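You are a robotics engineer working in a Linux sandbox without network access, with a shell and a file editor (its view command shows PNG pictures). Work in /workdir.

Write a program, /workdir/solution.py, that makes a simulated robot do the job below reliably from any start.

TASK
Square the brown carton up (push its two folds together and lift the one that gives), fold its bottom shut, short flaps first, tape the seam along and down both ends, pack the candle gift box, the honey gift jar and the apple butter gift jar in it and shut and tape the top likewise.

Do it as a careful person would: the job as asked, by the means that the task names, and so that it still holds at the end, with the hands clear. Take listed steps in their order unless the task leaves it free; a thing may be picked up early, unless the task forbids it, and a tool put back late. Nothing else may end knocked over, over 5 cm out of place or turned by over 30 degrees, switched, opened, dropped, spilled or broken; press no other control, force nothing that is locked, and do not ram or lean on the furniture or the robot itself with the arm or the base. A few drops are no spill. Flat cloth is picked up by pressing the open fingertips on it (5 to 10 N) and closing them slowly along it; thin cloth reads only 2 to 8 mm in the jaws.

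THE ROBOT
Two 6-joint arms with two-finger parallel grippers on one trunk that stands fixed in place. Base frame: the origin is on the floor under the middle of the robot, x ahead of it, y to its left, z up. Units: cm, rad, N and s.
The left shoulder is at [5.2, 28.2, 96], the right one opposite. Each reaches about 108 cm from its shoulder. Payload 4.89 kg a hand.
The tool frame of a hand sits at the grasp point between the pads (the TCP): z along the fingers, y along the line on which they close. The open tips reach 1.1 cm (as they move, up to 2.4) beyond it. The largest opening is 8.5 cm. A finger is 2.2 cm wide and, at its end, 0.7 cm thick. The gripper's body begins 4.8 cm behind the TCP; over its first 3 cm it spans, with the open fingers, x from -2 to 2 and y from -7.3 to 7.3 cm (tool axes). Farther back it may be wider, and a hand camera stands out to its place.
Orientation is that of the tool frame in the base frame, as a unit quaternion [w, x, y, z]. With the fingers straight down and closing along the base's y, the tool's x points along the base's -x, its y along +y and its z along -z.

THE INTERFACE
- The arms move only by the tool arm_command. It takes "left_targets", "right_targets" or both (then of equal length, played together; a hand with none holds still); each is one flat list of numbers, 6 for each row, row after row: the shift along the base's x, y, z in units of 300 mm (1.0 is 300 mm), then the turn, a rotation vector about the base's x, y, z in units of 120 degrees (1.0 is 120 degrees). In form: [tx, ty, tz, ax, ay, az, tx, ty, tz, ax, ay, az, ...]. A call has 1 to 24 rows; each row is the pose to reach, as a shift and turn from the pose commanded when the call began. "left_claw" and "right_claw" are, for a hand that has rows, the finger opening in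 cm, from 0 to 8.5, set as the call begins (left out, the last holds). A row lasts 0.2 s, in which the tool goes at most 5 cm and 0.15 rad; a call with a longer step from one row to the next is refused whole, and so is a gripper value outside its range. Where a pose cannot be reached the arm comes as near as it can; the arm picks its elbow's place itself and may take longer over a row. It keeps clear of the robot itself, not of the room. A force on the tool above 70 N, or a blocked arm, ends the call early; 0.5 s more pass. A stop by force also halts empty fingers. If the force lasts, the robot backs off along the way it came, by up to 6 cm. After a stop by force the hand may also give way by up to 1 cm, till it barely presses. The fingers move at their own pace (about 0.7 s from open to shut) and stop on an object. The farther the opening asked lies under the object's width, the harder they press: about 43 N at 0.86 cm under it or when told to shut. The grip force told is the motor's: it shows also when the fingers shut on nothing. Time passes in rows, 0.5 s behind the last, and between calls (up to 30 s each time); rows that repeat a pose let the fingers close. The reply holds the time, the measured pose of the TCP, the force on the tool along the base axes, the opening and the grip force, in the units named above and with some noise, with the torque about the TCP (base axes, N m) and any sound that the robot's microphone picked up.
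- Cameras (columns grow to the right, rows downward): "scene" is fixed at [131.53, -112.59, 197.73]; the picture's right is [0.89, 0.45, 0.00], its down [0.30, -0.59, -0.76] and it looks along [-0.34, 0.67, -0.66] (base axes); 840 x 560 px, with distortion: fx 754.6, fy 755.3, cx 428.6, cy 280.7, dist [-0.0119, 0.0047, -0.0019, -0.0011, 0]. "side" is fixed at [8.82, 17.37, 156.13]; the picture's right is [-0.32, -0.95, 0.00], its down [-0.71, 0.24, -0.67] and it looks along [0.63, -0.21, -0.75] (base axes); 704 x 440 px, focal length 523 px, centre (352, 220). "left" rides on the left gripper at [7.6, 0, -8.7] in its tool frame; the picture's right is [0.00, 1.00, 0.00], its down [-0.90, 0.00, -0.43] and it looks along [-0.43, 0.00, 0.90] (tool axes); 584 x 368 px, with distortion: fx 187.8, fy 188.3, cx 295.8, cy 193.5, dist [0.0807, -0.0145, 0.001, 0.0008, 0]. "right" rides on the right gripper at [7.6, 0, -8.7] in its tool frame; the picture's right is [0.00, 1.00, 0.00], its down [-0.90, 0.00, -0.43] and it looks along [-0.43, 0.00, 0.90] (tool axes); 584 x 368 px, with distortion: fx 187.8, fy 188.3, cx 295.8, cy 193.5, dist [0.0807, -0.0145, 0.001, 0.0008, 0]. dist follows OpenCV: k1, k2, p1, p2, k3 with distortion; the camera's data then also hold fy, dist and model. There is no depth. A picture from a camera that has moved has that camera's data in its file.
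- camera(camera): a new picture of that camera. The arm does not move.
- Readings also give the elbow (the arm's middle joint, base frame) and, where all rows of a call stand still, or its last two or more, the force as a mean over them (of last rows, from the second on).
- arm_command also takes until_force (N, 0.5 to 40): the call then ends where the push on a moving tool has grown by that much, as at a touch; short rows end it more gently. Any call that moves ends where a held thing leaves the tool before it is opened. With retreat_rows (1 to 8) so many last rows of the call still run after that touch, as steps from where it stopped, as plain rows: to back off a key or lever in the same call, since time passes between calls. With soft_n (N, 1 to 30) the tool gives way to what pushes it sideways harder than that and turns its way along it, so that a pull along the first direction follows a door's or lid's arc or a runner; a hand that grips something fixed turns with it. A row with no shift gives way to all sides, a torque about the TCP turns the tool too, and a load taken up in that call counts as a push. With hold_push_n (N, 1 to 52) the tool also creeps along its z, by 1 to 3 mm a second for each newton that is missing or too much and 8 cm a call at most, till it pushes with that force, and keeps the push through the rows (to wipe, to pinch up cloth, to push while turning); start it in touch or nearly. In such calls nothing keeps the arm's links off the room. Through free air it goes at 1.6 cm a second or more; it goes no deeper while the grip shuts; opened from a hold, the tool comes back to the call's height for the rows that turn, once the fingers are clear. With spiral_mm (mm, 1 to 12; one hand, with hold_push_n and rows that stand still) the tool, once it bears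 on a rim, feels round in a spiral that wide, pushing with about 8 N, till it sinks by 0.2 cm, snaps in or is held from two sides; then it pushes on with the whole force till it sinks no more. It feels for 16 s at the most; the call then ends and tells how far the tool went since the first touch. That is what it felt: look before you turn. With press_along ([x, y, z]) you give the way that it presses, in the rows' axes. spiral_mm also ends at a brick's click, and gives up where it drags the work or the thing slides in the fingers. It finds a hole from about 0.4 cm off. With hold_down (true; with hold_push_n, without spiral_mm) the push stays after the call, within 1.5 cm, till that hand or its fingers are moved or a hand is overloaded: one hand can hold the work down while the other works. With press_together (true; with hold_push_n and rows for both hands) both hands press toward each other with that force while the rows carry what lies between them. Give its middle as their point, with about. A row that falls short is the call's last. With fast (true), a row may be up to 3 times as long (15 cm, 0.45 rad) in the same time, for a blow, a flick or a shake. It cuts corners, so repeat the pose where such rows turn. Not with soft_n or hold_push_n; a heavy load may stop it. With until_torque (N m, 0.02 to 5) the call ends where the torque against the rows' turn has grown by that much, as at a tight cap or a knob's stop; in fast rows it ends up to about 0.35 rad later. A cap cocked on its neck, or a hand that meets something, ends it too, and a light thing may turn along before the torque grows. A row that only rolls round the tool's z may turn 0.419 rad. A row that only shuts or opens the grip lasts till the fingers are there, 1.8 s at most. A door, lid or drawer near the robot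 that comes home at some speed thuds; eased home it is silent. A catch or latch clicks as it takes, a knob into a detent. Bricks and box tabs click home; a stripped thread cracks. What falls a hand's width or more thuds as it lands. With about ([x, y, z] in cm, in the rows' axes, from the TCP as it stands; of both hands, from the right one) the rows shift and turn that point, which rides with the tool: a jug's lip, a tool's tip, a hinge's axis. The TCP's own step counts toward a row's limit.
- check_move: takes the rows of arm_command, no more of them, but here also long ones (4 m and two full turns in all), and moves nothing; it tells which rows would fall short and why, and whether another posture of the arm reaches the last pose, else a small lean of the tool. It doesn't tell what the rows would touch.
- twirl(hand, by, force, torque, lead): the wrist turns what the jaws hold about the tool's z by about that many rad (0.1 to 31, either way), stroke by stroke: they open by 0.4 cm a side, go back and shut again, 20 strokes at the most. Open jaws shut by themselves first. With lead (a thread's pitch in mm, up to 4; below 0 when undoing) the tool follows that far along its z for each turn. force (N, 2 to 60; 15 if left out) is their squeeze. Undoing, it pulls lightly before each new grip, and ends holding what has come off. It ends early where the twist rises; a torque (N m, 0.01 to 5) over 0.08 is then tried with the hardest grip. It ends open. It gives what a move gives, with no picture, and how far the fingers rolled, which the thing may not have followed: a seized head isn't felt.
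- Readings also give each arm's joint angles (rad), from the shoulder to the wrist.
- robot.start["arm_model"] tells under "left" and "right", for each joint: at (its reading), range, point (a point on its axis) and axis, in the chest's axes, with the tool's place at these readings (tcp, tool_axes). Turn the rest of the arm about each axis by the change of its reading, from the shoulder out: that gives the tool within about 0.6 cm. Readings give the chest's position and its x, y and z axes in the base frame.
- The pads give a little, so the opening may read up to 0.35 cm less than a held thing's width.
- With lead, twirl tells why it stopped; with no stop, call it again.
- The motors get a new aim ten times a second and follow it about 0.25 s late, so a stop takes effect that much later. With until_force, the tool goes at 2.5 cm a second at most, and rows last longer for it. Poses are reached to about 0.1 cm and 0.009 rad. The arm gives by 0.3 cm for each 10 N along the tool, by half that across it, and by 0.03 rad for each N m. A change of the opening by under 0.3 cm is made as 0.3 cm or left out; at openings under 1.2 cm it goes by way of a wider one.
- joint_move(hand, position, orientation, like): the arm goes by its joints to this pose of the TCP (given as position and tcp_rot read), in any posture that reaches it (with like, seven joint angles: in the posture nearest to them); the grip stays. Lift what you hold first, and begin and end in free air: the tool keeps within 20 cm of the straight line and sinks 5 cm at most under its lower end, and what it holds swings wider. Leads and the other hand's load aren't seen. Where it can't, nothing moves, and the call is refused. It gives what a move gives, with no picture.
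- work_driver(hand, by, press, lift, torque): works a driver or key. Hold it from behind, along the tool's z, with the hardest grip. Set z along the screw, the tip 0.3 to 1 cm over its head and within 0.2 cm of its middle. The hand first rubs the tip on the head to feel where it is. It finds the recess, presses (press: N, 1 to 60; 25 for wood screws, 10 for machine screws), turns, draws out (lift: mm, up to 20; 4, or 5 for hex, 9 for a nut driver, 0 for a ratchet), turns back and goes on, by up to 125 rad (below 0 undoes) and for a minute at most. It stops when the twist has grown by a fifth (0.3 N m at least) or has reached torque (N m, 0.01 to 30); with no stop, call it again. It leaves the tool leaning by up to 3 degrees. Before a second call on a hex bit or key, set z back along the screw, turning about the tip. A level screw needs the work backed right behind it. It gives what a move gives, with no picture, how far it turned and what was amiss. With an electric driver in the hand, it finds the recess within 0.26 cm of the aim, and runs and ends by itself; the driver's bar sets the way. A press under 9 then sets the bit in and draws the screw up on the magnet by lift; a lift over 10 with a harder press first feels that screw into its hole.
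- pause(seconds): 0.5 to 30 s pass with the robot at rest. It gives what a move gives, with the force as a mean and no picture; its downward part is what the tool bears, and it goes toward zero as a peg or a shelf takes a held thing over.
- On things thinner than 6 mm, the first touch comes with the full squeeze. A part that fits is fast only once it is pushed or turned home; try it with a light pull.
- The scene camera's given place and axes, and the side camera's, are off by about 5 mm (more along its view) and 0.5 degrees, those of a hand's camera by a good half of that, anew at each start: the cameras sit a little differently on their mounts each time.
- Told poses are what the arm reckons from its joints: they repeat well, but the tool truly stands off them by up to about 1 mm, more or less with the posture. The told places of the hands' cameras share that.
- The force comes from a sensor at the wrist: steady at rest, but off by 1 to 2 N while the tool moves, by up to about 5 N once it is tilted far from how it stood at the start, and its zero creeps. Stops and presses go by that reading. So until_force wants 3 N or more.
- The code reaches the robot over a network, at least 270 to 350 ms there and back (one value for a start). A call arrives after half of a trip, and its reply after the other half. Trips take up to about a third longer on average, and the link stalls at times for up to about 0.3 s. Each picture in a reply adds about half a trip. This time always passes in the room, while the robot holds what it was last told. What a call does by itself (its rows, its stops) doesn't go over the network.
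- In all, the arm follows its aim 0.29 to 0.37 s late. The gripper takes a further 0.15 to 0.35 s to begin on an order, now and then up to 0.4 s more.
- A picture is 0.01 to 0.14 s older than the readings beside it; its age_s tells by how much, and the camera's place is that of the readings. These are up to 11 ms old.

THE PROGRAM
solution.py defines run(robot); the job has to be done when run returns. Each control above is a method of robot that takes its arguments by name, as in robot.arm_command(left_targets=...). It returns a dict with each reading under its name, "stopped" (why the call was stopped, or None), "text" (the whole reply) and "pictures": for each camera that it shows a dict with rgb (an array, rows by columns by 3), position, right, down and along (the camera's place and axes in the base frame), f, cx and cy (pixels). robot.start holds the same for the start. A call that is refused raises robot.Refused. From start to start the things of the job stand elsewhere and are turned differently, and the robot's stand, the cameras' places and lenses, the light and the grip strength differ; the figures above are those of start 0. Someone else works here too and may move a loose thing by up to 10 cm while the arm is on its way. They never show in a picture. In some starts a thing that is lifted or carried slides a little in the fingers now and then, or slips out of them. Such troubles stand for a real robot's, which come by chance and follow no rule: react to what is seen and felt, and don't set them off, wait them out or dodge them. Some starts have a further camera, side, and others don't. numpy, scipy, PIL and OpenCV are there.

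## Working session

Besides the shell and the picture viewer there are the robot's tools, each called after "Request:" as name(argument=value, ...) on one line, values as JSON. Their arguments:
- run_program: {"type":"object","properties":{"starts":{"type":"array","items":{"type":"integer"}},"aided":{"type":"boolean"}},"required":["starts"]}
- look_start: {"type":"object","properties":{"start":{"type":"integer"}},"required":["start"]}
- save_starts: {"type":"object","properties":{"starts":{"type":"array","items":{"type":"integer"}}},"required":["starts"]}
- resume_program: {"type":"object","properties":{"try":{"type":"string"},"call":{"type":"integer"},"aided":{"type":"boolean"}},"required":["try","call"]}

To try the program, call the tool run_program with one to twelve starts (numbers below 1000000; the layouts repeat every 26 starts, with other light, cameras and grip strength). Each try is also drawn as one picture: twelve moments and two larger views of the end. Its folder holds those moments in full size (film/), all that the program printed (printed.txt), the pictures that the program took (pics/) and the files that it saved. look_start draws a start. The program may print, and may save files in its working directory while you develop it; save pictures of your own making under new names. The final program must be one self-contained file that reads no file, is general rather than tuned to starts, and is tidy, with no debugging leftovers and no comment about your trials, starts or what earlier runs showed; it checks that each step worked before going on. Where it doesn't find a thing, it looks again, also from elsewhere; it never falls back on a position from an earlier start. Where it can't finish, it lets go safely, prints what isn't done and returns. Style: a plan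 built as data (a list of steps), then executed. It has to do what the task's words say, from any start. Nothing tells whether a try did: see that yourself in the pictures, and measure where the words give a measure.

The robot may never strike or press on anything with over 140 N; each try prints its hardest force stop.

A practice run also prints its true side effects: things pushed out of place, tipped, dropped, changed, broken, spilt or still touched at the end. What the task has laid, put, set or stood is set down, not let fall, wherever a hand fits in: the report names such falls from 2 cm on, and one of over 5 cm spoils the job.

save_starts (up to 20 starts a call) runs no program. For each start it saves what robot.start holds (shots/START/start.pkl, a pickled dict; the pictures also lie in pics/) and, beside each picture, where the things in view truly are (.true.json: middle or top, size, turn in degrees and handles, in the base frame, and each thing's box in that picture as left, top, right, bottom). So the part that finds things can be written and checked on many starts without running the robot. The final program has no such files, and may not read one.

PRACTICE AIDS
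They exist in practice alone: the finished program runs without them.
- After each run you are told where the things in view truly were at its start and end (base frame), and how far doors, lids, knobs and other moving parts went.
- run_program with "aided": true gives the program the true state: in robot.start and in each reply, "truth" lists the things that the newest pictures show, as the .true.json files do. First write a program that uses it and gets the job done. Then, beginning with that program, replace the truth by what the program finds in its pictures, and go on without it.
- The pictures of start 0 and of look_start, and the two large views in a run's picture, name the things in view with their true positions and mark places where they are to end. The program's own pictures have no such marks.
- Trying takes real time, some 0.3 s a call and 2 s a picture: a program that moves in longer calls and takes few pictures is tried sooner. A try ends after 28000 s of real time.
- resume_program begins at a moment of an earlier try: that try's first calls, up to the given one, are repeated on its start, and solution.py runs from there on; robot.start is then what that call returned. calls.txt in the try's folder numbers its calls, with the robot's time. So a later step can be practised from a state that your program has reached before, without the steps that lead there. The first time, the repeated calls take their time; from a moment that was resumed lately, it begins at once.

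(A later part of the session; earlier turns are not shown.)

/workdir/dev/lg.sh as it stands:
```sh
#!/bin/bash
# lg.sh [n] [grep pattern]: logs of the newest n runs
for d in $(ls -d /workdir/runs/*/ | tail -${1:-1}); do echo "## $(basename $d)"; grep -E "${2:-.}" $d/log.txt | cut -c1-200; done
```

```bash
cd /workdir/src; cat 6_poses* 7_carton*
```

```text
# ---------------------------------------------------------------- where the hands go at the carton
# A spot is the middle of the carton's footprint. The left hand works on its -u end and its +v side.

def at_ends(spot):
    return ('left', -spot.u), ('right', spot.u)


def at_sides(spot):
    return ('left', spot.v), ('right', -spot.v)


def watch_poses(match):
    """Both hands looking at the carton from its ends, or as nearly so as the arms allow."""
    if match.kind is FLAT:
        return {hand: overlook(hand, match.spot.p + vec(0, side, 0), 30) for hand, side in (('left', 17), ('right', -17))}
    top = extent(match)[:, 2].max() - TABLE
    spot = Spot(*match.spot.p[:2], np.clip(wrap(match.spot.yaw + 65, 180), -40, 35) - 65)
    return {hand: within_reach(hand, Pose(spot.at(z=max(top, 15) + 7) + out * 19, leaning(-out, 28))) for hand, out in at_ends(spot)}


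def slide_poses(spot, way, reach):
    """Shut fingertips on the flat carton, on either side of its middle."""
    line = spot.step(yaw=way)
    return {hand: touching(line.at(z=1.3) + out * reach, UP, leaning(-out, 12), 0) for hand, out in at_ends(line)}


def heel_pose(spot, lean, gap=0.0):
    """The left fingers at the foot of the fold that stays on the table."""
    R = leaning(spot.u, lean)
    return Pose(spot.at(-HALF_LENGTH - gap, 0, 0.05 + 2.5 * sin(lean)) - R @ vec(-1.1, 0, tip_reach(5)), R)


def fold_pose(spot, angle, press=0.0, depth=1.6):
    """The right fingers against the fold that rises, with the end walls at this angle to the table."""
    lean = float(np.interp(angle, [60, 85, 105, 115], [0, 25, 45, 55]))
    R, normal = leaning(-spot.u, -lean), spot.u * cos(lean) + UP * sin(lean)
    fold = spot.at(HALF_LENGTH + 2 * HALF_WIDTH * cos(angle), 0, BOARD + 2 * HALF_WIDTH * sin(angle))
    fold += normal * (BOARD * max(sin(angle - lean), sin(lean)) - press)
    return Pose(fold - R @ vec(-1.1, 0, tip_reach(5) - depth), R)


CLAMP_CLAWS = {'left': 6.0, 'right': 0.0}


def clamp_poses(spot, height, share, gap):
    """The hands against the end walls, part way through a quarter turn: the left one drives, the right is the pivot."""
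    rolls = {'left': 45 - 90 * share, 'right': 44 - 44 * share}
    return {hand: touching(spot.at(z=height) + out * (END + gap), out,
                           frame(-out * cos(60) - spin(spot.u, rolls[hand]) @ UP * sin(60), out), CLAMP_CLAWS[hand])
            for hand, out in at_ends(spot)}


def flap_pose(hinge, out, angle, radius, lean, opening, gap):
    """Fingertips on the outside of a flap that is folded inward by this angle."""
    along, normal = UP * cos(angle) - out * sin(angle), out * cos(angle) + UP * sin(angle)
    R = leaning(-out, lean)
    if angle < -lean:
        return Pose(hinge + along * FLAP + R @ vec(1.45 + gap, 0, 2.0 - tip_reach(opening)), R)
    return touching(hinge + along * radius + normal * (BOARD + gap), normal, R, opening)


def short_flap_poses(spot, hinge, angle, gap=0.0):
    return {hand: flap_pose(spot.at(z=hinge - 0.05) + out * HALF_LENGTH, out, angle, 5.5 - max(angle, 0) / 145, 22, 3, gap)
            for hand, out in at_ends(spot)}


def long_flap_poses(spot, hinge, angle, gap=0.0):
    lean = 25 if hinge == TOP_HINGE else float(np.interp(angle, [0, 40], [12, 25]))
    return {hand: flap_pose(spot.at(z=hinge + 0.15) + out * HALF_WIDTH, out, angle, 5.5 - max(angle, 0) / 100, lean, 6, gap)
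            for hand, out in at_sides(spot)}


def spread_poses(spot, angle, gap=0.0):
    """Fingertips on the insides of the long top flaps, which are folded outward by this angle."""
    poses = {}
    for (hand, out), (_, end) in zip(at_sides(spot), at_ends(spot)):
        along, normal = UP * cos(angle) + out * sin(angle), UP * sin(angle) - out * cos(angle)
        point = spot.at(z=TOP_HINGE + 0.1) + out * HALF_WIDTH + end * 4 + along * 5.8 + normal * gap
        poses[hand] = touching(point, normal, frame(-UP, out), 3)
    return poses


def straddle(spot, hinge, angle):
    """The pose and opening in which the left hand holds both long flaps at this angle, a finger on each."""
    opening = min(8.5, 2 * (HALF_WIDTH - 5.6 * sin(angle) + BOARD * cos(angle)))
    return touching(spot.at(-3, 0, hinge + 5.6 * cos(angle) + BOARD * sin(angle)), UP, leaning(spot.u, 25), opening), opening


def pin_pose(spot, top):
    """The left fingertips on the shut carton, beside the tape and out of the gun's way."""
    return touching(spot.at(-4, 5.8, top), UP, frame(spot.u * 1.19 - spot.v * 1.43 - UP, spot.v), 0)


# The hand in the gun's frame, as it is meant to hold it.
GUN_GRIP = Pose(vec(3.5, 0, 0.4), frame(vec(1, 0, -1), vec(1, 0, 1)))


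def gun_load(grip):
    """The gun as balls in the frame of the hand."""
    return [(*(vec(u, v, 0) - grip.p) @ grip.R, radius)
            for u, v, radius in ((-4.5, 0, 2.4), (*ROLL[:2], 5.8), (18.5, -1, 3.2), (22.5, -2.8, 3.0))]


def gun_grip_pose(spot, grip=GUN_GRIP):
    return Pose(spot.world(grip.p + UP * GUN_HALF_WIDTH), spot.axes.T @ grip.R)


def roller_pose(spot, u, z, facing, press, lean, grip=GUN_GRIP):
    """The right hand bearing with the gun's roller on the point (u, z) of a face, allowing for how the grip gives.

    The face looks toward +u at 0 and up at 90. The gun hangs straight down at a lean of 0.
    """
    normal, along = spot.u * cos(facing) + UP * sin(facing), spot.u * sin(lean) - UP * cos(lean)
    across, lever = cross(-spot.v, along), ROLLER[0] - grip.p[0]
    give = press * (0.04 * along * (along @ normal) + 3e-4 * lever ** 2 * across * (across @ normal))
    axes = np.column_stack([along, across, -spot.v])
    origin = spot.at(u, 0, z) + normal * ROLLER_RADIUS - give - axes @ ROLLER
    return Pose(origin + axes @ grip.p, axes @ grip.R)


# How each gift is held: its width, the TCP's place on it, its radius. How it is packed: the TCP's place in the carton,
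# the tool's tilt, and the least share of it that shows its colour there.
Handling = namedtuple('Handling', 'width offset height radius place tilt shown')
HANDLING = {CANDLES.name: Handling(4.8, 2.0, 3.2, 6.5, (5.2, 2.0, 1.3), 14, 0.06),
            HONEY.name: Handling(5.35, 0.0, 5.3, 2.7, (-0.6, 3.3, 0.4), 0, 0.45),
            APPLE_BUTTER.name: Handling(5.35, 0.0, 5.3, 2.7, (-0.6, -3.3, 0.4), 0, 0.45)}
OVER_FLAPS = TOP_HINGE + FLAP + 2


def packed_pose(spot, name):
    how = HANDLING[name]
    return Pose(spot.at(*how.place) + UP * how.height, spin(-spot.v, how.tilt) @ frame(-UP, -spot.v * np.sign(how.place[1])))


# ---------------------------------------------------------------- choosing where to work

Station = namedtuple('Station', 'poses load', defaults=((),))


def squaring_stations(flat):
    spot = flat.step(-HALF_WIDTH)
    return [Station({'left': heel_pose(spot, 0, 1.5), 'right': fold_pose(spot, 0, -1.5, 0.3)}),
            Station({'left': heel_pose(spot, 38, 0.5), 'right': fold_pose(spot, 105)}),
            Station({'right': fold_pose(spot, 135)})]


def carrying_stations(flat, work):
    return [Station(clamp_poses(flat.step(-HALF_WIDTH).toward(work, share), SIDE, 0, gap))
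            for share, gap in ((0, 3), (0, 0), (0.3, 0), (0.6, 0))]


def making_stations(spot):
    stations = [Station(clamp_poses(spot, *place))
                for place in ((SIDE, 0, 3), (HALF_TUBE, 0, 3), (13, 0.25, 0), (16, 0.45, 0), (HALF_TUBE, 1, 3), (6, 1, 3))]
    for hinge, wide in ((BOTTOM_HINGE, 0), (TOP_HINGE, -55)):
        top = hinge + 0.4
        stations += [Station(short_flap_poses(spot, hinge, angle, gap)) for angle, gap in ((0, 3), (140, 0))]
        stations += [Station(lifted(long_flap_poses(spot, hinge, angle, gap), height))
                     for angle, gap, height in ((wide, 2, 0), (wide, 2, 5), (90, 0, 0))]
        stations += [Station({'left': straddle(spot, hinge, 90)[0], 'right': roller_pose(spot, *place)}, gun_load(GUN_GRIP))
                     for place in ((END + 4, top - 6, 0, 0, 0), (3, top, 90, 0, 0))]
        stations += [Station({'left': pin_pose(spot, top), 'right': roller_pose(spot, *place)}, gun_load(GUN_GRIP))
                     for place in ((-4, top, 90, 0, 20), (-END, top - 1, 180, 0, 56), (-END - 3, top - 6, 180, 0, 50))]
    stations += [Station(spread_poses(spot, angle)) for angle in (0, 80)]
    stations += [Station(lifted(clamp_poses(spot, height, share, 5.5), 8)) for height in (SIDE, HALF_TUBE) for share in (0, 1)]
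    return stations + [Station({hand: packed_pose(spot, kind.name)}) for kind in GOODS for hand in HANDS]


def carpet(spot, half_u, half_v):
    """Small balls that cover a rectangle on the table."""
    points = spot.world(block(np.linspace(-half_u, half_u, 11), np.linspace(-half_v, half_v, 8), (1,)))
    return np.column_stack([points, np.full(len(points), 0.5)])


def bodies(station):
    return [body(hand, joints(hand, pose)[0], station.load if hand == 'right' else ())[1] for hand, pose in station.poses.items()]


class Planner:
    """Chooses where the carton is squared and made up, and where gifts that are in the way wait meanwhile."""
    MOVABLE = ('table', 'carton', *HANDLING)

    def __init__(self, eyes, bench):
        self.eyes, self.bench = eyes, bench
        self.square = self.work = self.busy = None

    def margins(self, stations, without=MOVABLE):
        """For each station the least room: to the joints' limits, between the arms, and to what is on the table."""
        margins = []
        for station in stations:
            balls = bodies(station)
            gaps = [arm_gap(one[:ARM_BALLS], other) for one, other in itertools.permutations(balls, 2)]
            margins.append(min(self.bench.headroom(np.vstack(balls), without), *gaps,
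                               *(room(hand, pose) for hand, pose in station.poses.items())))
        return np.array(margins)

    def support(self, spot, half_u, half_v):
        return self.bench.read(self.bench.inset, spot.world(block((-half_u, half_u), (-half_v, half_v), (0,)))).min()

    def squaring_margins(self, flat):
        return np.append(self.margins(squaring_stations(flat) + carrying_stations(flat, self.work)),
                         [self.support(flat, HALF_FLAT + 2, 4), self.support(flat, HALF_FLAT, HALF_TUBE) + 5,
                          self.bench.headroom(carpet(flat, HALF_FLAT, HALF_TUBE), self.MOVABLE) + 1])

    def making_margins(self, spot):
        return np.append(self.margins(making_stations(spot)),
                         [self.support(spot, END, SIDE), self.bench.headroom(carpet(spot, END, 16), self.MOVABLE)])

    def slide_route(self, start, goal):
        """The spots through which the flat carton passes, turning on the way or at its end, and the room round it."""
        routes = [[start.toward(goal, share) for share in np.linspace(0, 1, 9)]]
        shifted = Spot(*goal.p[:2], start.yaw)
        routes.append([a.toward(b, share) for a, b in ((start, shifted), (shifted, goal)) for share in np.linspace(0, 1, 5)])
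        rooms = [min(3.0, *(self.bench.headroom(carpet(spot, HALF_FLAT, HALF_TUBE), self.MOVABLE) for spot in route[2:]))
                 for route in routes]
        return routes[int(np.argmax(rooms))], max(rooms)

    def best_spot(self, worth, start):
        """Starts from the best few of some spots that face the robot, on the way from the start to before its chest."""
        def improved(seed):
            return seed.step(*climb(lambda state: worth(seed.step(*state)), vec(0, 0, 0), (1, 1, 3), [(-40, 40)] * 3, 4, 1))

        seeds = [Spot(*start.toward(Spot(60, -5), share).p[:2], yaw) for share in (0, 0.3, 0.6, 0.9) for yaw in (-45, -65, -85)]
        return max(map(improved, sorted(seeds, key=worth)[-4:]), key=worth)

    def choose(self):
        flat = self.eyes.spot(FLAT)

        def ease(margins):
            return -float((np.maximum(4 - margins, 0) ** 2).sum())

        def squaring_worth(spot):
            return (ease(np.append(self.squaring_margins(spot), self.slide_route(flat, spot)[1] + 1))
                    - 0.1 * norm(spot.p - flat.p) - 0.03 * abs(wrap(spot.yaw - flat.yaw)))

        self.work = self.best_spot(lambda spot: ease(self.making_margins(spot)) - 0.1 * norm(spot.p - flat.p), flat)
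        self.square = flat if self.squaring_margins(flat).min() >= 2 else self.best_spot(squaring_worth, flat)
        if min(self.squaring_margins(self.square).min(), self.making_margins(self.work).min()) < 0:
            raise Trouble('there is no place on the table where the arms can work on the carton')
        stations = squaring_stations(self.square) + carrying_stations(self.square, self.work) + making_stations(self.work)
        balls = [ball for station in stations for ball in bodies(station)]
        balls += [carpet(spot, HALF_FLAT, HALF_TUBE) for spot in self.slide_route(flat, self.square)[0]]
        balls += [carpet(self.square.step(-HALF_WIDTH).toward(self.work, share), END + 4, 16) for share in (0, 0.5, 1)]
        balls = np.vstack(balls)
        self.busy = balls[balls[:, 2] - balls[:, 3] < TABLE + 12]

    def elbow_room(self, places, radius):
        """The room between gifts at these places and all that moves while the carton is made up."""
        beside = np.linalg.norm(places[:, None, :2] - self.busy[None, :, :2], axis=2) - radius
        return (np.hypot(np.maximum(beside, 0), np.maximum(self.busy[:, 2] - TABLE - JAR_HEIGHT, 0)) - self.busy[:, 3]).min(axis=1)

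    def in_the_way(self, kind):
        return self.elbow_room(self.eyes.spot(kind).p[None], HANDLING[kind.name].radius)[0] < 2.5

    def parking(self, kind, hand):
        """The nearest free place that is out of the way and within this hand's reach, if there is one."""
        radius, heights = HANDLING[kind.name].radius, self.bench.heights(('table', kind.name))
        free = (self.bench.inset > radius + 3) & (depth_inside(heights <= 0) > radius + 7)
        places = Bench.CELLS[::2, ::2][free[::2, ::2]]
        places = places[self.elbow_room(places, radius) > 4.5]
        for place in sorted(places, key=lambda place: norm(place - self.eyes.spot(kind).p)):
            if self.margins([Station({hand: Pose(place + UP * 4, leaning(outward(hand, place), 0))})], ('table', kind.name))[0] > 3:
                return place
        return None


# ---------------------------------------------------------------- working on the carton

def both(opening):
    return dict.fromkeys(HANDS, opening)


class Carton:
    """Slides, squares, turns and folds the carton."""

    def __init__(self, arms, eyes, planner):
        self.arms, self.eyes, self.planner = arms, eyes, planner

    def look(self, *kinds):
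        return self.eyes.inspect(watch_poses, *kinds)

    def come_down(self, poses, claws, height=7.0):
        self.arms.travel(lifted(poses, height), claws)
        self.arms.approach(poses)

    def rise(self, height):
        self.arms.move(lifted(self.arms.aim, height), step=2.0)

    def slide_once(self, route):
        """Takes the flat carton along a route under two fingertips, set as far apart as the arms allow."""
        def worth(choice):
            stations = [slide_poses(spot, *choice) for spot in (route[0], route[len(route) // 2], route[-1])]
            on_table = min(self.planner.bench.read(self.planner.bench.inset, pose.p) for poses in stations for pose in poses.values())
            return 3 * min(3.0, on_table, self.planner.margins(map(Station, stations)).min()) + choice[1]

        choice = max(((way, reach) for way in range(0, 360, 15) for reach in (7, 9, 11, 13, 15, 17)
                      if reach * abs(cos(way)) <= HALF_FLAT - 2.5 and reach * abs(sin(way)) <= HALF_TUBE - 2.5), key=worth)
        start = slide_poses(route[0], *choice)
        self.arms.travel(lifted(start, 2.5), both(0))
        heights = {hand: self.arms.feel(hand, -UP * 4.5)[2] - start[hand].p[2] - 0.3 for hand in HANDS}
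        self.arms.move(*({hand: moved(pose, UP * heights[hand]) for hand, pose in slide_poses(spot, *choice).items()}
                         for spot in route), step=1.0, turn=0.06)
        self.rise(6)
        self.eyes.expect(FLAT, route[-1])

    def slide(self):
        """Brings the flat carton to where it can be squared."""
        goal = self.planner.square
        enough = min(1.5, self.planner.squaring_margins(goal).min() - 0.8)
        for _ in range(7):
            spot = self.look(FLAT).spot
            if spot.near(goal, 3, 8) and self.planner.squaring_margins(spot).min() >= enough:
                return
            route = self.planner.slide_route(spot, goal)[0]
            self.slide_once([stop for stop in route if abs(wrap(stop.yaw - spot.yaw)) <= 45])
        raise Trouble('the carton does not slide to its place')

    def open_up(self, spot):
        """Pushes the two folds together and lifts the one that gives. Tells the spot as the fingers felt it."""
        arms = self.arms
        arms.travel(lifted({'left': heel_pose(spot, 0, 1.5), 'right': fold_pose(spot, 0, -1.7, 0.3)}, 3), both(5))
        for hand in HANDS:
            arms.feel(hand, -UP * 4)
            if arms.aim[hand].p[2] > TABLE + tip_reach(5) + 0.5:
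                raise Trouble(f'the {hand} hand came down on the carton')
            arms.shift(hand, UP * 0.05)
        arms.feel('right', -spot.u * 5, force=8)
        heel, fold = arms.aim['left'], arms.aim['right']
        if abs((fold.p - heel.p) @ spot.u - 2 * HALF_FLAT - 2.0) > 1.0:
            raise Trouble('the folds are not between the hands')
        spot = spot.step(spot.local(heel.p)[0] + HALF_LENGTH + 1.1)
        arms.move({'left': moved(heel, spot.u * 1.4), 'right': moved(fold, -spot.u * 1.65)}, step=0.2)
        arms.move(*({'left': moved(heel, spot.u * push), 'right': fold_pose(spot, angle, press, depth)}
                    for angle, push, press, depth in ((5, 1.4, 1.65, 1.0), (10, 1.4, 1.6, 1.0), (20, 0.8, 1.0, 1.0),
                                                      (30, 0.4, 0.5, 1.3), (45, 0.2, 0.3, 1.6), (60, 0.0, 0.1, 1.6))), step=0.6)
        return spot

    def square(self):
        """Opens the carton into a tube and bends it past square, since its creases spring back."""
        arms, match = self.arms, self.look(self.eyes.known['carton'].kind)
        if match.kind is FLAT:
            self.slide()
            spot, angle = self.open_up(self.eyes.spot(FLAT).step(-HALF_WIDTH)), 60
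        else:
            spot, angle = match.spot, match.extras[0]
            self.come_down({'left': heel_pose(spot, 0, 1.0), 'right': fold_pose(spot, angle, -1.5)}, both(5), 15)
        self.eyes.expect(TUBE, spot, (angle,))
        arms.move({'left': heel_pose(spot, 0, 0.5)}, {'left': heel_pose(spot, 38, 1.0)}, {'left': heel_pose(spot, 38, 0.5)},
                  step=1.0, turn=0.08)
        arms.move(*({'right': fold_pose(spot, a, 0.1)} for a in np.arange(angle + 5, 108, 5)), step=1.3)
        arms.move(*({'left': moved(heel_pose(spot, 38, gap), UP * height), 'right': fold_pose(spot, a, 0.2)}
                    for gap, height, a in ((6.5, 3, 108), (14.5, 12, 112))), step=2.0)
        arms.move(*({'right': fold_pose(spot, a, 0.2)} for a in range(115, 136, 5)), step=1.0)
        arms.wait(15)
        arms.move(*({'right': fold_pose(spot, a, 0.2 if a > 100 else -0.2)} for a in range(130, 59, -5)), step=1.3)
        arms.shift('right', UP * 8)
        self.eyes.expect(TUBE, spot)
        self.check_square()

    def check_square(self):
        match = self.look(TUBE)
        if match.extras[0] < 12:
            self.eyes.expect(FLAT, match.spot.step(HALF_WIDTH))
        if match.extras[0] < 68:
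            raise Trouble(f'the walls stand at only {match.extras[0]:.0f} degrees')

    def carry(self, start, goal, heights, turning, lift=1.5):
        """Squeezes the carton between the hands and sets it on another spot, with or without a quarter turn there."""
        def poses(spot, share, gap, raised=0.0):
            angle = 90 * share * turning
            return clamp_poses(spot, heights[0] * cos(angle) + heights[1] * sin(angle) + raised, share, gap)

        def ease(share):
            return self.planner.margins([Station(poses(spot, share, 3)) for spot in route]).min()

        arms, route = self.arms, [start.toward(goal, share) for share in np.linspace(0, 1, 6)]
        first = 0 if turning else max((0.5, 0.25, 0.75, 0, 1), key=lambda share: min(ease(share), 3))
        if ease(first) < -1.5:
            raise Trouble('the arms cannot get round the carton')
        arms.travel(lifted(poses(start, first, 5.5), 8), CLAMP_CLAWS)
        arms.approach(poses(start, first, 3.0))
        rest = {hand: arms.force(hand) for hand in HANDS}
        arms.move(poses(start, first, -0.35), step=0.4)
        raised = 0.0
        try:
            if min((arms.force(hand) - rest[hand]) @ out for hand, out in at_ends(start)) < 3:
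                raise Trouble('the carton is not between the hands')
            raised = lift
            arms.move(*(poses(spot, first, -0.35, lift) for spot in route),
                      *(poses(goal, share, -0.35, lift) for share in np.linspace(0, 1, 13) if turning), step=1.5)
        finally:
            held = lifted(arms.aim, -raised)
            apart = unit((held['right'].p - held['left'].p) * vec(1, 1, 0))
            opened = [{'left': moved(held['left'], -apart * gap), 'right': moved(held['right'], apart * gap)} for gap in (0.85, 3.4, 5.9)]
            arms.move(held, opened[0], step=0.4)
            arms.move(opened[1], lifted(opened[2], 10), step=1.5)

    def turn(self, before, after, heights):
        """Turns the carton by a quarter, away from the robot, onto the work spot."""
        match = self.look(before, after) if self.eyes.known['carton'].kind is after else self.look(before)
        if match.kind is before:
            middle = match.spot.step(HALF_WIDTH * cos(match.extras[0])) if before is TUBE else match.spot
            self.carry(middle, self.planner.work, heights, True)
            self.eyes.expect(after, self.planner.work)
            if self.look(after, before).kind is not after:
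                raise Trouble('the carton did not turn')

    def settle(self, kind):
        """Finds the standing carton, and takes it back to the work spot if it has come far from there."""
        match = self.look(kind)
        if not match.spot.near(self.planner.work, 3, 8):
            height = HALF_TUBE if kind is BOTTOM_UP else 6.3
            self.carry(match.spot, self.planner.work, (height, height), False, 0.6 if kind is BOTTOM_UP else 0.0)
            self.eyes.expect(kind, self.planner.work, match.extras)
            match = self.look(kind)
        return match

    def bend(self, poses, angles, seconds, guarded=()):
        """Takes a pair of flaps through angles and holds them at the last. Both hands must feel their flap there."""
        rest = {hand: self.arms.force(hand) for hand in HANDS}
        if guarded and self.arms.move(*map(poses, guarded), step=0.5, until=20):
            self.arms.move(poses(guarded[0]), step=1.0)
            raise Jammed('the flaps catch on something')
        self.arms.move(*map(poses, angles), step=0.7)
        self.arms.wait(seconds)
        if min(norm(self.arms.force(hand) - rest[hand]) for hand in HANDS) < 1.3:
            raise Trouble('a hand has missed its flap')

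    def fold_short_flaps(self, kind, hinge):
        """Bends both short flaps far past level and holds them there, so that they stay down."""
        match = self.settle(kind)
        poses = partial(short_flap_poses, match.spot, hinge)
        self.come_down(poses(0, 3), both(3))
        self.bend(poses, range(151, 158, 3), 15, guarded=range(0, 150, 5))
        self.arms.move(*map(poses, range(150, 59, -10)), lifted(poses(60), 10), step=1.2)
        self.eyes.expect(kind, match.spot, (90, 90, *match.extras[2:]))

    def fold_long_flaps(self, kind, hinge, start):
        """Folds both long flaps down from an angle and holds them, so that one hand can shut them later."""
        spot = self.settle(kind).spot
        poses = partial(long_flap_poses, spot, hinge)
        self.come_down(poses(start, 2.0), both(6), 5)
        try:
            self.bend(poses, range(65, 101, 5), 20, guarded=range(start, 61, 5))
        except Jammed:
            self.rise(10)
            self.fold_short_flaps(kind, hinge)
            raise
        self.arms.move(*map(poses, range(95, 19, -5)), lifted(poses(20, 3), 6), step=1.0)
        self.eyes.expect(kind, spot, (90, 90, 52, 52))

    def spread_flaps(self):
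        """Bends the long top flaps outward, to make room for a hand."""
        spot = self.settle(UPRIGHT).spot
        poses = partial(spread_poses, spot)
        self.come_down(poses(0, 1.5), both(3))
        self.bend(poses, range(0, 81, 5), 2)
        self.arms.move(*map(poses, range(75, 19, -5)), lifted(poses(20), 8), step=1.5)
        self.eyes.expect(UPRIGHT, spot, (0, 0, -44, -44))
```

```bash
cd /workdir/src; cat 8a_gifts* 8b_gun* 9_plan*
```

```text
# ---------------------------------------------------------------- handling the gifts

class Gifts:
    """Moves gifts out of the way, and packs them."""

    def __init__(self, arms, eyes, planner, carton):
        self.arms, self.eyes, self.planner, self.carton = arms, eyes, planner, carton

    def grasps(self, kind, spot):
        how = HANDLING[kind.name]
        ways = [heading(spot.yaw + turn) for turn in range(0, 360, kind.period or 20)]
        return [Pose(spot.at(z=how.height) - way * how.offset, frame(-UP, way)) for way in ways]

    def ease(self, hand, kind, pose):
        """The room that a hand has at a grasp, with a slight liking for its camera on the robot's side."""
        margins = self.planner.margins([Station({hand: pose}), Station({hand: moved(pose, UP * 10)})], ('table', kind.name))
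        return min(margins.min(), 5.0) - 0.5 * pose.R[:, 0] @ outward(hand, pose.p)

    def best_grasp(self, hand, kind, spot):
        return max(self.grasps(kind, spot), key=partial(self.ease, hand, kind))

    def pick(self, hand, kind):
        """Takes a gift from above."""
        arms, how = self.arms, HANDLING[kind.name]
        arms.travel({other: aside(other) for other in HANDS if other != hand})
        spot = self.eyes.inspect(lambda match: {hand: moved(self.best_grasp(hand, kind, match.spot), UP * 10)}, kind, tolerance=2.0).spot
        grasp = max(self.grasps(kind, spot), key=lambda pose: pose.R[:, 0] @ arms.aim[hand].R[:, 0])
        arms.move({hand: moved(grasp, UP * 7)})
        for height in (3, 0):
            arms.approach({hand: moved(grasp, UP * height)})
            near = fit(self.eyes.take(hand), kind, spot, stride=1.0)
            if not (near.sound and near.spot.near(spot, 1.2, 15)):
                raise Trouble(f'the {kind.name} is no longer under the hand')
        arms.grip(hand, kind, how.width - 0.45, how.width, [(how.offset + x, 0, how.height - 2.7, 3.0) for x in (2.7 - how.radius, how.radius - 2.7)])
        arms.shift(hand, UP * 3, step=1.5)

    def set_down(self, hand, kind, pose, height):
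        self.arms.travel({hand: moved(pose, UP * height)})
        self.lower(hand, kind, pose, height)

    def lower(self, hand, kind, pose, height):
        """Lowers a gift until it stands, lets go only then, and rises again."""
        arms = self.arms
        if not arms.move({hand: moved(pose, -UP * 1.5)}, step=0.5, until=4.0) or arms.aim[hand].p[2] > pose.p[2] + 2.4:
            raise Trouble(f'the {kind.name} did not come to stand')
        arms.release(hand, HANDLING[kind.name].width + 0.9)
        arms.move({hand: moved(pose, UP * max(height, 9))}, step=2.0)

    def put_on_table(self, hand, kind, place):
        spots = [Spot(*place[:2], yaw) for yaw in range(0, 180, 30 if kind.period else 180)]
        pose, spot = max(((self.best_grasp(hand, kind, spot), spot) for spot in spots), key=lambda pair: self.ease(hand, kind, pair[0]))
        self.set_down(hand, kind, pose, 3)
        self.eyes.expect(kind, spot)

    def put_down_held(self):
        for hand, kind in self.arms.held.items():
            if kind and kind.name in HANDLING:
                place = self.planner.parking(kind, hand)
                self.put_on_table(hand, kind, self.eyes.spot(kind).p if place is None else place)

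    def hands_for(self, kind):
        """The hands that can take a gift where it is; the left one first, unless it is short of room."""
        eases = {hand: min(self.ease(hand, kind, self.best_grasp(hand, kind, self.eyes.spot(kind))), 1.5) for hand in HANDS}
        if max(eases.values()) < -2:
            raise Trouble(f'no hand can get at the {kind.name}')
        return sorted((hand for hand in HANDS if eases[hand] >= -2), key=lambda hand: -eases[hand])

    def set_aside(self, kind):
        for hand in self.hands_for(kind):
            place = self.planner.parking(kind, hand)
            if place is not None:
                self.pick(hand, kind)
                self.put_on_table(hand, kind, place)
                if not self.eyes.inspect(lambda _: {hand: self.arms.aim[hand]}, kind).spot.near(Spot(*place[:2]), 2.5):
                    raise Trouble(f'the {kind.name} is not where it was put')
                return
        raise Trouble(f'there is no free place for the {kind.name}')

    def clear_the_way(self):
        """Sets aside the gifts that stand where the carton and the hands will be."""
        for kind in sorted(GOODS, key=lambda kind: -norm(self.eyes.spot(kind).p - self.planner.work.p)):
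            if self.planner.in_the_way(kind):
                self.set_aside(kind)

    def look_inside(self, hand, kind, spot):
        """How far a gift in the carton lies from its place there; None if it is not in the carton."""
        how = HANDLING[kind.name]
        views = self.eyes.look_from({hand: moved(packed_pose(spot, kind.name), UP * OVER_FLAPS)})
        floor = self.eyes.bench.footprint(spot.world(block((-9.5, 9.5), (-6, 6), (0,))))
        match = search(views, kind._replace(least=how.shown), floor, spot.yaw + 90)
        return match.spot.p - spot.at(how.place[0], how.place[1] - how.offset) if match.sound else None

    def reseat(self, hand, kind, spot, off):
        """Lifts a gift that has slipped into the carton near its place, and sets it down properly."""
        arms, how, pose = self.arms, HANDLING[kind.name], packed_pose(spot, kind.name)
        arms.move({hand: moved(pose, off + UP * 9)}, claws={hand: how.width + 1.6})
        arms.approach({hand: moved(pose, off - UP * 0.3)})
        arms.grip(hand, kind, how.width - 0.45, how.width, ())
        arms.move({hand: moved(pose, off + UP * 4)}, {hand: moved(pose, UP * 4)})
        self.lower(hand, kind, pose, OVER_FLAPS)

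    def pack(self, kind):
        spot, hand = self.carton.settle(UPRIGHT).spot, self.hands_for(kind)[0]
        off = self.look_inside(hand, kind, spot) if self.eyes.astray(kind) else None
        if off is None:
            self.pick(hand, kind)
            self.set_down(hand, kind, packed_pose(spot, kind.name), OVER_FLAPS)
        elif self.arms.lost.pop(kind.name, None) and norm(off) < 2.5:
            self.reseat(hand, kind, spot, off)
        if self.look_inside(hand, kind, spot) is None:
            raise Trouble(f'the {kind.name} is not to be seen in the carton')


# ---------------------------------------------------------------- handling the tape gun

def over_grip(grip):
    return moved(grip, UP * 9 - grip.R[:, 2] * 3)


def camera_over(R):
    return R @ np.diag([-1.0, -1.0, 1.0])


def tipping_poses(spot):
    """Shut fingertips coming down beside the hub of a gun on edge, then pushing it on and upward, as it tilts."""
    points = [spot.at(ROLL[0], beside, height) for beside, height in ((8, 19), (8, 8.3), (4, 8.3), (0, 10.4), (-5, 10.4))]
    for tilt in range(0, 51, 5):
        R = leaning(outward('right', points[1]), tilt)
        poses = [Pose(point - R[:, 2] * tip_reach(0), R) for point in points]
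        if room('right', *poses) > 2.5:
            break
    return poses


def flipping_poses(spot):
    """The hand on the end of the handle: raising it until the gun hangs, and, rolled over, laying it down again."""
    up = [Pose(spot.at(u, 0, z), camera_over(leaning(spot.u, tilt))) for u, z, tilt in ((-3, 3.3, 45), (-1, 14, 45), (9, 31, 50))]
    down = [Pose(spot.at(u, 0, z), leaning(spot.u, tilt))
            for u, z, tilt in ((9, 31, 50), (11, 29.5, 62), (3, 20, 50), (-1.5, 12, 40), (-3, 3.6, 30))]
    return up, down


def gun_stations(kind, spot):
    """What the right hand has to reach in order to take the gun, or to right it, where it lies."""
    if kind is GUN:
        return [Station({'right': pose}) for pose in (gun_grip_pose(spot), over_grip(gun_grip_pose(spot)))]
    if kind is GUN_PLATE_UP:
        up, down = flipping_poses(spot)
        swung = [(0, beside, 18, 6.0) for beside in (-14, 14)]
        return [Station({'right': pose}) for pose in (up[0], up[-1], down[1], down[-1])] + [Station({'right': down[0]}, swung)]
    return [Station({'right': pose}) for pose in tipping_poses(spot)[1::3]]


def drag_points(kind, spot):
    """Points on top of the gun by which it can be dragged: the end of the handle, the roll, its near rim, the roller."""
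    if kind is GUN_ON_EDGE:
        return [vec(-4, 0, 3.2)]
    mirror = vec(1, 1 if kind is GUN else -1, 1)
    roll = ROLL * mirror + UP * 5.3
    return [vec(-5, 0, 4.6), roll, roll - 4.5 * spot.axes @ outward('right', spot.world(roll)), ROLLER * mirror + UP * 5.8]


def dragged(spot, point, way, length):
    """Where the gun comes to lie when a point of it is drawn along a heading."""
    lever, yaw = 0.8 * (point[:2] - (11, 0)), spot.yaw
    for _ in range(length):
        yaw += math.degrees((lever[0] * sin(way - yaw) - lever[1] * cos(way - yaw)) / (25 + lever @ lever))
    return Spot(*(spot.world(point) + heading(way) * length)[:2], yaw).step(*-point[:2])


def slid_grip(slide):
    """The hand in the gun's frame after the roll has shifted by slide[:3] and the gun has pitched about it."""
    R = spin(vec(0, 1, 0), 5 * slide[3])
    return Pose(ROLL + R @ (GUN_GRIP.p - ROLL) - slide[:3], R @ GUN_GRIP.R)


class TapeGun:
    """Fetches the tape gun with the right hand however it lies, follows it in the fingers, and puts it back."""
    AROUND = ('table', GUN.name)

    def __init__(self, arms, eyes, planner):
        self.arms, self.eyes, self.planner, self.bench = arms, eyes, planner, planner.bench
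        self.home, self.grip, self.first_sight, self.slide = None, GUN_GRIP, np.zeros(4), np.zeros(4)

    def look(self):
        return self.eyes.inspect(lambda match: {'right': overlook('right', match.spot.at(9), 33)}, *GUNS)

    def clearance(self, spot):
        """The room that a gun lying at this spot has to the table's edge and to other things."""
        return min(self.planner.support(spot.step(8), 12, 3), self.bench.headroom(carpet(spot.step(9), 16, 6), self.AROUND))

    def ease(self, kind, spot):
        """The room that there is to take or right the gun at a spot."""
        ease = self.planner.margins(gun_stations(kind, spot), self.AROUND).min()
        if kind is GUN_ON_EDGE:
            landing = spot.step(0, -9)
            return min(ease, self.clearance(landing) + 3, FINGER_REACH - norm((landing.world(ROLL) - SHOULDER)[:2]))
        return ease

    def finger_on(self, point):
        """Shut fingertips on a point, as upright and as far beyond it as they can reach, with the room that they have."""
        choices = []
        for beyond, tilt, turn in itertools.product((0.5, 0.1, -0.3), range(20, 71, 3), (-9, 9, -14, 14)):
            way = spin(UP, turn) @ outward('right', point)
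            pose = touching(point + way * (1.1 * cos(tilt) + beyond), UP, camera_over(leaning(way, tilt)), 0)
            choices.append((min(room('right', pose), 1.2) + 0.5 * beyond, pose))
        return max(choices, key=lambda choice: choice[0])[1]

    def best_drag(self, kind, spot):
        """The fingers' pose, the shift and the spot after it, for the drag that leaves the gun easiest to handle."""
        def finger_room(pose):
            return self.planner.margins([Station({'right': pose})], self.AROUND)[0]

        choices = []
        for rank, point in enumerate(drag_points(kind, spot)):
            finger = self.finger_on(spot.world(point))
            for way, length in itertools.product(range(0, 360, 15), (4, 8, 13, 19)) if finger_room(finger) > 0.1 else ():
                after, shift = dragged(spot, point, way, length), heading(way) * length
                lack = (min(self.clearance(after) - 3, 0) + min(finger_room(moved(finger, shift)) - 0.5, 0)
                        + min(self.clearance(dragged(spot, point, way, length // 2)) - min(self.clearance(spot), 0), 0))
                choices.append((min(self.ease(kind, after), 4) + 3 * lack - 0.05 * length - 0.3 * rank, finger, shift, after))
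        if not choices:
            raise Trouble('the tape gun is out of reach')
        return max(choices, key=lambda choice: choice[0])[1:]

    def drag(self, kind, spot):
        finger, shift, after = self.best_drag(kind, spot)
        self.arms.travel({'right': moved(finger, UP * 4 - finger.R[:, 2] * 4)}, {'right': 0})
        self.arms.move({'right': moved(finger, UP * 2)}, step=1.5)
        if self.arms.feel('right', -UP * 4, force=6)[2] > finger.p[2] - 1.5:
            self.arms.shift('right', -UP * 0.4)
            self.arms.shift('right', shift, step=0.6)
            self.eyes.expect(kind, after)
        self.arms.shift('right', UP * 6 - finger.R[:, 2] * 2, step=1.5)

    def tip(self, spot):
        """Pushes a gun that stands on edge over onto its side plate."""
        above, beside, *through = tipping_poses(spot)
        self.arms.travel({'right': above}, {'right': 0})
        self.arms.approach({'right': beside})
        self.arms.move(*({'right': pose} for pose in through), step=0.5, until=12)
        self.arms.shift('right', UP * 8)
        self.eyes.expect(GUN, spot.step(0, -9))

    def close_on(self, kind, grip, opening, load):
        self.arms.move({'right': moved(grip, UP * 4 - grip.R[:, 2] * 3)}, claws={'right': 6})
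        self.arms.approach({'right': grip})
        self.arms.grip('right', kind, opening, 2.2, load)

    def flip(self, spot):
        """Turns over a gun that lies plate up. Held lightly by the end of its handle, it pivots in the fingers."""
        spot = self.eyes.inspect(lambda match: {'right': over_grip(gun_grip_pose(match.spot))}, GUN_PLATE_UP, tolerance=2.0).spot
        up, down = flipping_poses(spot)
        self.close_on(GUN_PLATE_UP, up[0], 1.7, ())
        try:
            self.arms.move(*({'right': pose} for pose in up[1:]), step=1.0, turn=0.05)
            self.arms.swing('right', down[0], 1.7, turn=0.08)
            self.arms.move(*({'right': pose} for pose in down[1:]), step=0.7, turn=0.05)
        finally:
            self.arms.release('right', 6)
        self.arms.shift('right', UP * 8 - spot.u * 4)
        self.eyes.expect(GUN, spot)

    def make_ready(self, needed=1.0):
        """Rights the gun and drags it until the hand has the needed room at its handle."""
        for _ in range(12):
            kind, spot = self.look()[:2]
            ease = self.ease(kind, spot)
            if kind is GUN and ease > needed:
                return
            self.arms.travel({'left': aside('left')})
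            if ease <= 1.0:
                self.drag(kind, spot)
            elif kind is GUN_PLATE_UP:
                self.flip(spot)
            else:
                self.tip(spot)
        raise Trouble('the tape gun does not come to lie where it can be taken')

    def sight(self):
        """How the gun sits in the fingers by the hand's camera, in the terms of slid_grip."""
        hand, view = self.arms.pose('right'), self.eyes.take('right')[0]
        parts = (HUB, TAPE, Part(HANDLE.look, np.maximum(HANDLE.points, (2, -9, -9))))

        def misfit(slide):
            grip = slid_grip(slide)
            shape = [Part(part.look, hand.p + (part.points - grip.p) @ grip.R @ hand.R.T) for part in parts]
            return -sum(float((mask * votes).sum()) for mask, votes in view.outline(shape))

        slide = np.zeros(4)
        for size in (1.0, 0.3):
            options = {'initial_simplex': slide + size * np.eye(5, 4, -1), 'xatol': 0.01, 'fatol': 1.0}
            slide = minimize(misfit, slide, method='Nelder-Mead', options=options).x
        return slide

    def follow(self):
        """Takes note if the gun has slid in the fingers. Tells whether they still hold it well enough for work."""
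        slide = self.sight() - self.first_sight
        if np.abs(slide - self.slide).max() > 0.4:
            before, after = slid_grip(self.slide), slid_grip(slide)
            self.slide, self.grip = slide, Pose(self.grip.p + after.p - before.p, after.R)
            self.arms.load['right'] = gun_load(self.grip)
        along, beside, high = self.grip.p - GUN_GRIP.p
        return -4.5 < along < 2 and abs(beside) < 0.8 and abs(high) < 1.0 and abs(5 * slide[3]) < 12

    def take(self):
        self.make_ready()
        spot = self.eyes.inspect(lambda match: {'right': over_grip(gun_grip_pose(match.spot))}, GUN, tolerance=2.0).spot
        self.close_on(GUN, gun_grip_pose(spot), 0, gun_load(GUN_GRIP))
        self.grip, self.first_sight, self.slide = GUN_GRIP, self.sight(), np.zeros(4)
        if not self.home or not self.in_the_way():
            self.home = spot
        self.arms.shift('right', UP * 4, step=1.5)

    def put_back(self):
        arms = self.arms
        if arms.held['right'] is GUN:
            arms.travel({'right': moved(gun_grip_pose(self.home, self.grip), UP * 5)})
            self.follow()
            grip = gun_grip_pose(self.home, self.grip)
            arms.move({'right': moved(grip, UP * 2.5)}, step=1.0)
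            arms.feel('right', -UP * 4.5, force=3.5)
            arms.release('right', 6)
            arms.shift('right', UP * 6 - grip.R[:, 2] * 4)
            self.eyes.expect(GUN, self.home)

    def in_the_way(self):
        return np.linalg.norm((extent(self.eyes.known[GUN.name]) - self.planner.work.p)[:, :2], axis=1).min() < 27

    def clear_away(self):
        """Finds the gun if it has slipped from the hand, and takes it away if it lies near the carton."""
        if self.eyes.astray(GUN):
            self.eyes.hunt(*GUNS)
        if self.home and self.in_the_way():
            self.take()
            self.put_back()

    def tidy(self):
        self.clear_away()
        self.make_ready(-math.inf)


# ---------------------------------------------------------------- taping

class Taper:
    """Lays a strip of tape over the carton's seam."""
    PRESS, TAB, WAITING = 6.5, 5.4, END + 13

    def __init__(self, arms, eyes, carton, gun):
        self.arms, self.eyes, self.carton, self.gun = arms, eyes, carton, gun

    def at(self, spot, *place):
        return {'right': roller_pose(spot, *place, self.gun.grip)}

    def check_hold(self):
        if not self.gun.follow():
            raise Slipped('the tape gun has slid too far in the fingers')

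    def gauge(self, spot):
        """Touches the table with the roller, to learn how far it stands from the hand."""
        self.arms.travel(self.at(spot, self.WAITING, 5, 90, 0, 0))
        self.check_hold()
        self.arms.move(self.at(spot, self.WAITING, 2, 90, 0, 0), step=1.5)
        early = self.arms.feel('right', -UP * 4, force=3.5)[2] - self.at(spot, self.WAITING, 0, 90, 0, 0)['right'].p[2]
        self.gun.grip = moved(self.gun.grip, vec(-early, 0, 0))
        self.arms.shift('right', UP * 3)

    def shut_flaps(self, spot, hinge):
        self.arms.travel({'left': moved(straddle(spot, hinge, 30)[0], UP * 5)}, {'left': 8.5})
        for angle in (30, 40, 47, 55, 65, 80, 90):
            pose, opening = straddle(spot, hinge, angle)
            self.arms.move({'left': pose}, step=0.4, claws={'left': opening})

    def roll(self, spot, track, facing, rest, press):
        """Rolls along a face through (u, z, lean), adjusting the press to the force felt. Tells the last press."""
        normal = spot.u * cos(facing) + UP * sin(facing)
        for u, z, lean in track:
            self.arms.move(self.at(spot, u, z, facing, press, lean), step=0.6, turn=0.08)
            press = float(np.clip(press + 0.5 * (self.PRESS - (self.arms.force('right') - rest) @ normal), -10, 30))
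        return press

    def up_far_end(self, spot, top):
        """Sets the tape on the far end and rolls it up onto the top. Tells the force of the hanging gun."""
        arms, at, low = self.arms, partial(self.at, spot), top - self.TAB
        arms.move(at(END + 2.5, low, 0, 0, 0), step=2.0)
        self.check_hold()
        arms.move(at(END + 2.5, low, 0, 0, 0))
        rest = arms.force('right')
        far = END + (arms.feel('right', -spot.u * 4.5, force=3) - at(END, low, 0, 0, 0)['right'].p) @ spot.u
        self.check_hold()
        arms.shift('left', -UP * 0.6, step=0.3)
        self.roll(spot, [(far, z, 0) for z in (low, low, top - 4.3, top - 2.5, top - 1)], 0, rest, self.PRESS)
        arms.move(*(at(far - 0.45 + 0.45 * cos(facing), top - 0.45 + 0.45 * sin(facing), facing, self.PRESS, 0)
                    for facing in range(15, 91, 15)), step=0.25)
        return rest

    def along_seam(self, spot, top, rest):
        """Rolls along the top. Half way, once the tape holds the flaps, the left hand makes room and pins the carton."""
        arms, pin = self.arms, pin_pose(spot, top)
        press = self.roll(spot, [(u, top, 0) for u in (10, 8.5, 6, 3)], 90, rest, self.PRESS + 3)
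        arms.shift('left', UP * 3, step=0.5)
        arms.shift('left', spot.v * 10 - spot.u * 8 + UP * 3)
        arms.swing('left', moved(pin, spot.v * 6 - spot.u * 5 + UP * 4), 0)
        arms.move({'left': moved(pin, UP * 1.5)})
        arms.move({'left': moved(pin, -UP * 0.9)}, step=0.3)
        self.roll(spot, [(u, top, lean) for u, lean in ((0, 8), (-3, 17), (-6, 25), (-8.5, 31), (-10.6, 35))], 90, rest, press)

    def down_near_end(self, spot, top, rest):
        """Takes the roller round the near edge without a load, rolls down, and tilts the gun until its blade cuts."""
        arms, at, near = self.arms, partial(self.at, spot), -END - 0.25
        arms.move(*(at(near + 0.2 + 0.2 * cos(facing), top - 0.1 + 0.2 * sin(facing), facing, 0, lean)
                    for facing, lean in ((90, 38), (120, 44), (150, 50), (180, 56))), step=0.4)
        for _ in range(5):
            arms.move(at(near, top - 1.1, 180, 0, 56), step=0.4)
            if (arms.force('right') - rest)[2] < 8:
                break
            near -= 0.35
            arms.move(at(near + 0.35, top, 180, 0, 56), at(near, top, 180, 0, 56), step=0.4)
        track = [(near + 0.45, top - down, 56) for down in (1.4, 1.4, 2.4, 3.5, 4.6, self.TAB)]
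        press = self.roll(spot, track, 180, arms.force('right'), self.PRESS)
        arms.heard = ''
        for lean in (52, 48, 46, *range(44, 37, -1)):
            arms.move(at(*track[-1][:2], 180, press - 3, lean), step=0.4)
            if 'snap' in arms.heard:
                break
        arms.shift('right', -spot.u * (4 if 'snap' in arms.heard else 14), step=1.0)

    def lay_strip(self, kind, spot, hinge):
        arms, at, top = self.arms, partial(self.at, spot), hinge + 0.4
        self.gauge(spot)
        self.shut_flaps(spot, hinge)
        rest = self.up_far_end(spot, top)
        self.along_seam(spot, top, rest)
        self.down_near_end(spot, top, rest)
        self.eyes.expect(kind, spot, (90, 90, 90, 90))
        arms.shift('left', UP * 4, step=1.0)
        arms.shift('left', spot.v * 12 + UP * 6)
        arms.move(at(-END - 4, top + 5, 180, 0, 42), at(END + 4, top + 5, 90, 0, 0), at(self.WAITING, top - 2, 90, 0, 0),
                  at(self.WAITING, 5, 90, 0, 0), step=2.0)

    def tape(self, kind, hinge):
        if self.eyes.astray(GUN):
            self.carton.look(kind)
        self.gun.clear_away()
        spot = self.carton.settle(kind).spot
        if self.eyes.sees_tape(spot, hinge + 0.4):
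            return
        self.gun.take()
        if not self.eyes.inspect(lambda match: {'left': watch_poses(match)['left']}, kind).spot.near(spot, 1.5, 3):
            raise Trouble('the carton has moved')
        self.lay_strip(kind, spot, hinge)
        self.gun.put_back()
        if not self.eyes.sees_tape(self.carton.look(kind).spot, hinge + 0.4):
            raise Trouble('the tape does not run along the seam and down both ends')


# ---------------------------------------------------------------- the job

Step = namedtuple('Step', 'what do')
TRIES = 5


class Job:
    def __init__(self, robot):
        self.bench = Bench()
        self.arms = Arms(robot, self.bench)
        self.eyes = Eyes(robot, self.arms, self.bench)
        self.planner = Planner(self.eyes, self.bench)
        self.carton = Carton(self.arms, self.eyes, self.planner)
        self.gifts = Gifts(self.arms, self.eyes, self.planner, self.carton)
        self.gun = TapeGun(self.arms, self.eyes, self.planner)
        self.taper = Taper(self.arms, self.eyes, self.carton, self.gun)

    def plan(self):
        carton, gifts, taper = self.carton, self.gifts, self.taper
        return [Step('find the things', self.eyes.take_stock),
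                Step('choose where to work', self.planner.choose),
                Step('clear the way', gifts.clear_the_way),
                Step('square the carton', carton.square),
                Step('turn it bottom up', partial(carton.turn, TUBE, BOTTOM_UP, (SIDE, HALF_TUBE))),
                Step('fold the short bottom flaps', partial(carton.fold_short_flaps, BOTTOM_UP, BOTTOM_HINGE)),
                Step('fold the long bottom flaps', partial(carton.fold_long_flaps, BOTTOM_UP, BOTTOM_HINGE, 0)),
                Step('tape the bottom', partial(taper.tape, BOTTOM_UP, BOTTOM_HINGE)),
                Step('lay the carton on its side', partial(carton.turn, BOTTOM_UP, LYING, (HALF_TUBE, SIDE))),
                Step('stand it on its bottom', partial(carton.turn, LYING, UPRIGHT, (SIDE, 6.3))),
                Step('spread the long top flaps', carton.spread_flaps),
                *(Step(f'pack the {kind.name}', partial(gifts.pack, kind)) for kind in GOODS),
                Step('fold the short top flaps', partial(carton.fold_short_flaps, UPRIGHT, TOP_HINGE)),
                Step('fold the long top flaps', partial(carton.fold_long_flaps, UPRIGHT, TOP_HINGE, -55)),
                Step('tape the top', partial(taper.tape, UPRIGHT, TOP_HINGE)),
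                Step('leave the tape gun in order', self.gun.tidy),
                Step('take the hands away', partial(self.arms.travel, {hand: aside(hand) for hand in HANDS}))]

    def let_go(self):
        """Gets the hands clear, and sets down whatever they hold."""
        for action in (*(partial(self.arms.back_off, hand) for hand in HANDS), self.gun.put_back, self.gifts.put_down_held):
            try:
                action()
            except Trouble as trouble:
                print(f'letting go: {trouble}')

    def attempt(self, step):
        for _ in range(TRIES):
            try:
                step.do()
                return True
            except Trouble as trouble:
                print(f'{step.what}: {trouble}')
                self.let_go()
        return False


def run(robot):
    job = Job(robot)
    plan = job.plan()
    for index, step in enumerate(plan):
        if not job.attempt(step):
            print('Not done: ' + '; '.join(left.what for left in plan[index:]))
            return
    print('The carton is packed and taped.')
```

```bash
cd /workdir; cat dev/b.sh; cat dev/s.sh; cat dev/x2.py; dev/b.sh; ls runs | tail -3; df -h /workdir | tail -1
```

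```text
#!/bin/bash
# b.sh ['{opt}' [experiment file]] -> solution.py with spy (dev); b.sh final -> plain
cd /workdir; cat src/[0-9]*.py > tmp/sol.py; cat tmp/sol.py > solution.py
if [ "$1" != final ]; then echo "OPT = ${1:-{\}}" >> solution.py; cat dev/spy.py >> solution.py; fi
if [ -n "$2" ]; then cat dev/$2 >> solution.py; fi
python3 -c "import ast;ast.parse(open('/workdir/solution.py').read())"
#!/bin/bash
/workdir/dev/lg.sh $1 '^[^ =]|!!|force|seek|do |hold.*False' | grep -v "seek 10 " | grep -v "seek.*True" | cut -c1-${2:-130} | sed -e 's/The carton is packed and taped./OK/; s/the apple butter gift jar/AB/g; s/the honey gift jar/HO/g; s/the candle gift box/CA/g; s/has slipped from the/slip/; s/is no longer under the hand/moved/' | awk '/^##/{printf "\n%s ",$2; next}{printf "| %s ",$0}' | sed -e 's/  */ /g'; echo

def drop_in(job, action, share):
    arms, mv = job.arms, Arms.move
    def move(s, *st, **k):
        if s.held['right'] and 'right' in st[0]:
            Arms.move = mv
            last = s.aim['right']; rows = []
            for q in st:
                rows += between(last, q['right'], rows_needed(last, q['right'], 1.5, 0.06)); last = q['right']
            n = max(1, int(len(rows) * share))
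            s.play({'right': rows[:n]})
            s.held['right'], s.load['right'] = None, ()
            s.play({'right': (rows[n:] + [rows[-1]] * 4)[:4]}, {'right': 6})
            print('   DROP', CLOCK[1], job.planner.work.local(s.aim['right'].p).round(0))
            s.lost[GUN.name] = 'right', Spot(*s.aim['right'].p[:2]).p
            raise Slipped('dropped')
        return mv(s, *st, **k)
    Arms.move = move
    action()

def experiment(job):
    arms, gun, taper, kind = job.arms, job.gun, job.taper, OPT.get('kind', BOTTOM_UP)
    top = (BOTTOM_HINGE if kind is BOTTOM_UP else TOP_HINGE) + 0.4
    for where, share in OPT['drops'] + [(None, 0)]:
        for tries in range(3):
            try:
                if job.eyes.astray(GUN): job.carton.look(kind)
                gun.clear_away()
                spot = job.carton.settle(kind).spot
                gun.take()
                print('-- taken', CLOCK[1], 't %.0f' % CLOCK[0], 'next', where, share)
                at = partial(taper.at, spot)
                arms.travel({'left': watch_poses(job.eyes.known['carton'])['left'] if where in ('out', 'up', 'back') else Pose(spot.at(-5, 19, top + 11), pin_pose(spot, top).R)})
                if where is None: gun.put_back(); return
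                if where == 'out': drop_in(job, lambda: arms.travel(at(taper.WAITING, 5, 90, 0, 0)), share)
                arms.travel(at(taper.WAITING, 5, 90, 0, 0))
                if where == 'back': drop_in(job, gun.put_back, share)
                if where == 'up': drop_in(job, lambda: arms.move(at(END + 2.5, top - 5.4, 0, 0, 0)), share)
                way = [at(-END - 4, top + 5, 180, 0, 42), at(END + 4, top + 5, 90, 0, 0), at(taper.WAITING, top - 2, 90, 0, 0)]
                arms.move(*way[::-1], at(-END - 4, top - 5.4, 180, 0, 42))
                drop_in(job, lambda: arms.move(*way), share)
            except Trouble as t:
                print('trouble:', t); job.let_go()
                if str(t) == 'dropped': break
        else:
            return
062_start35
062_start36
062_start37
/dev/vda        252G  4.3G   77G   6% /
```

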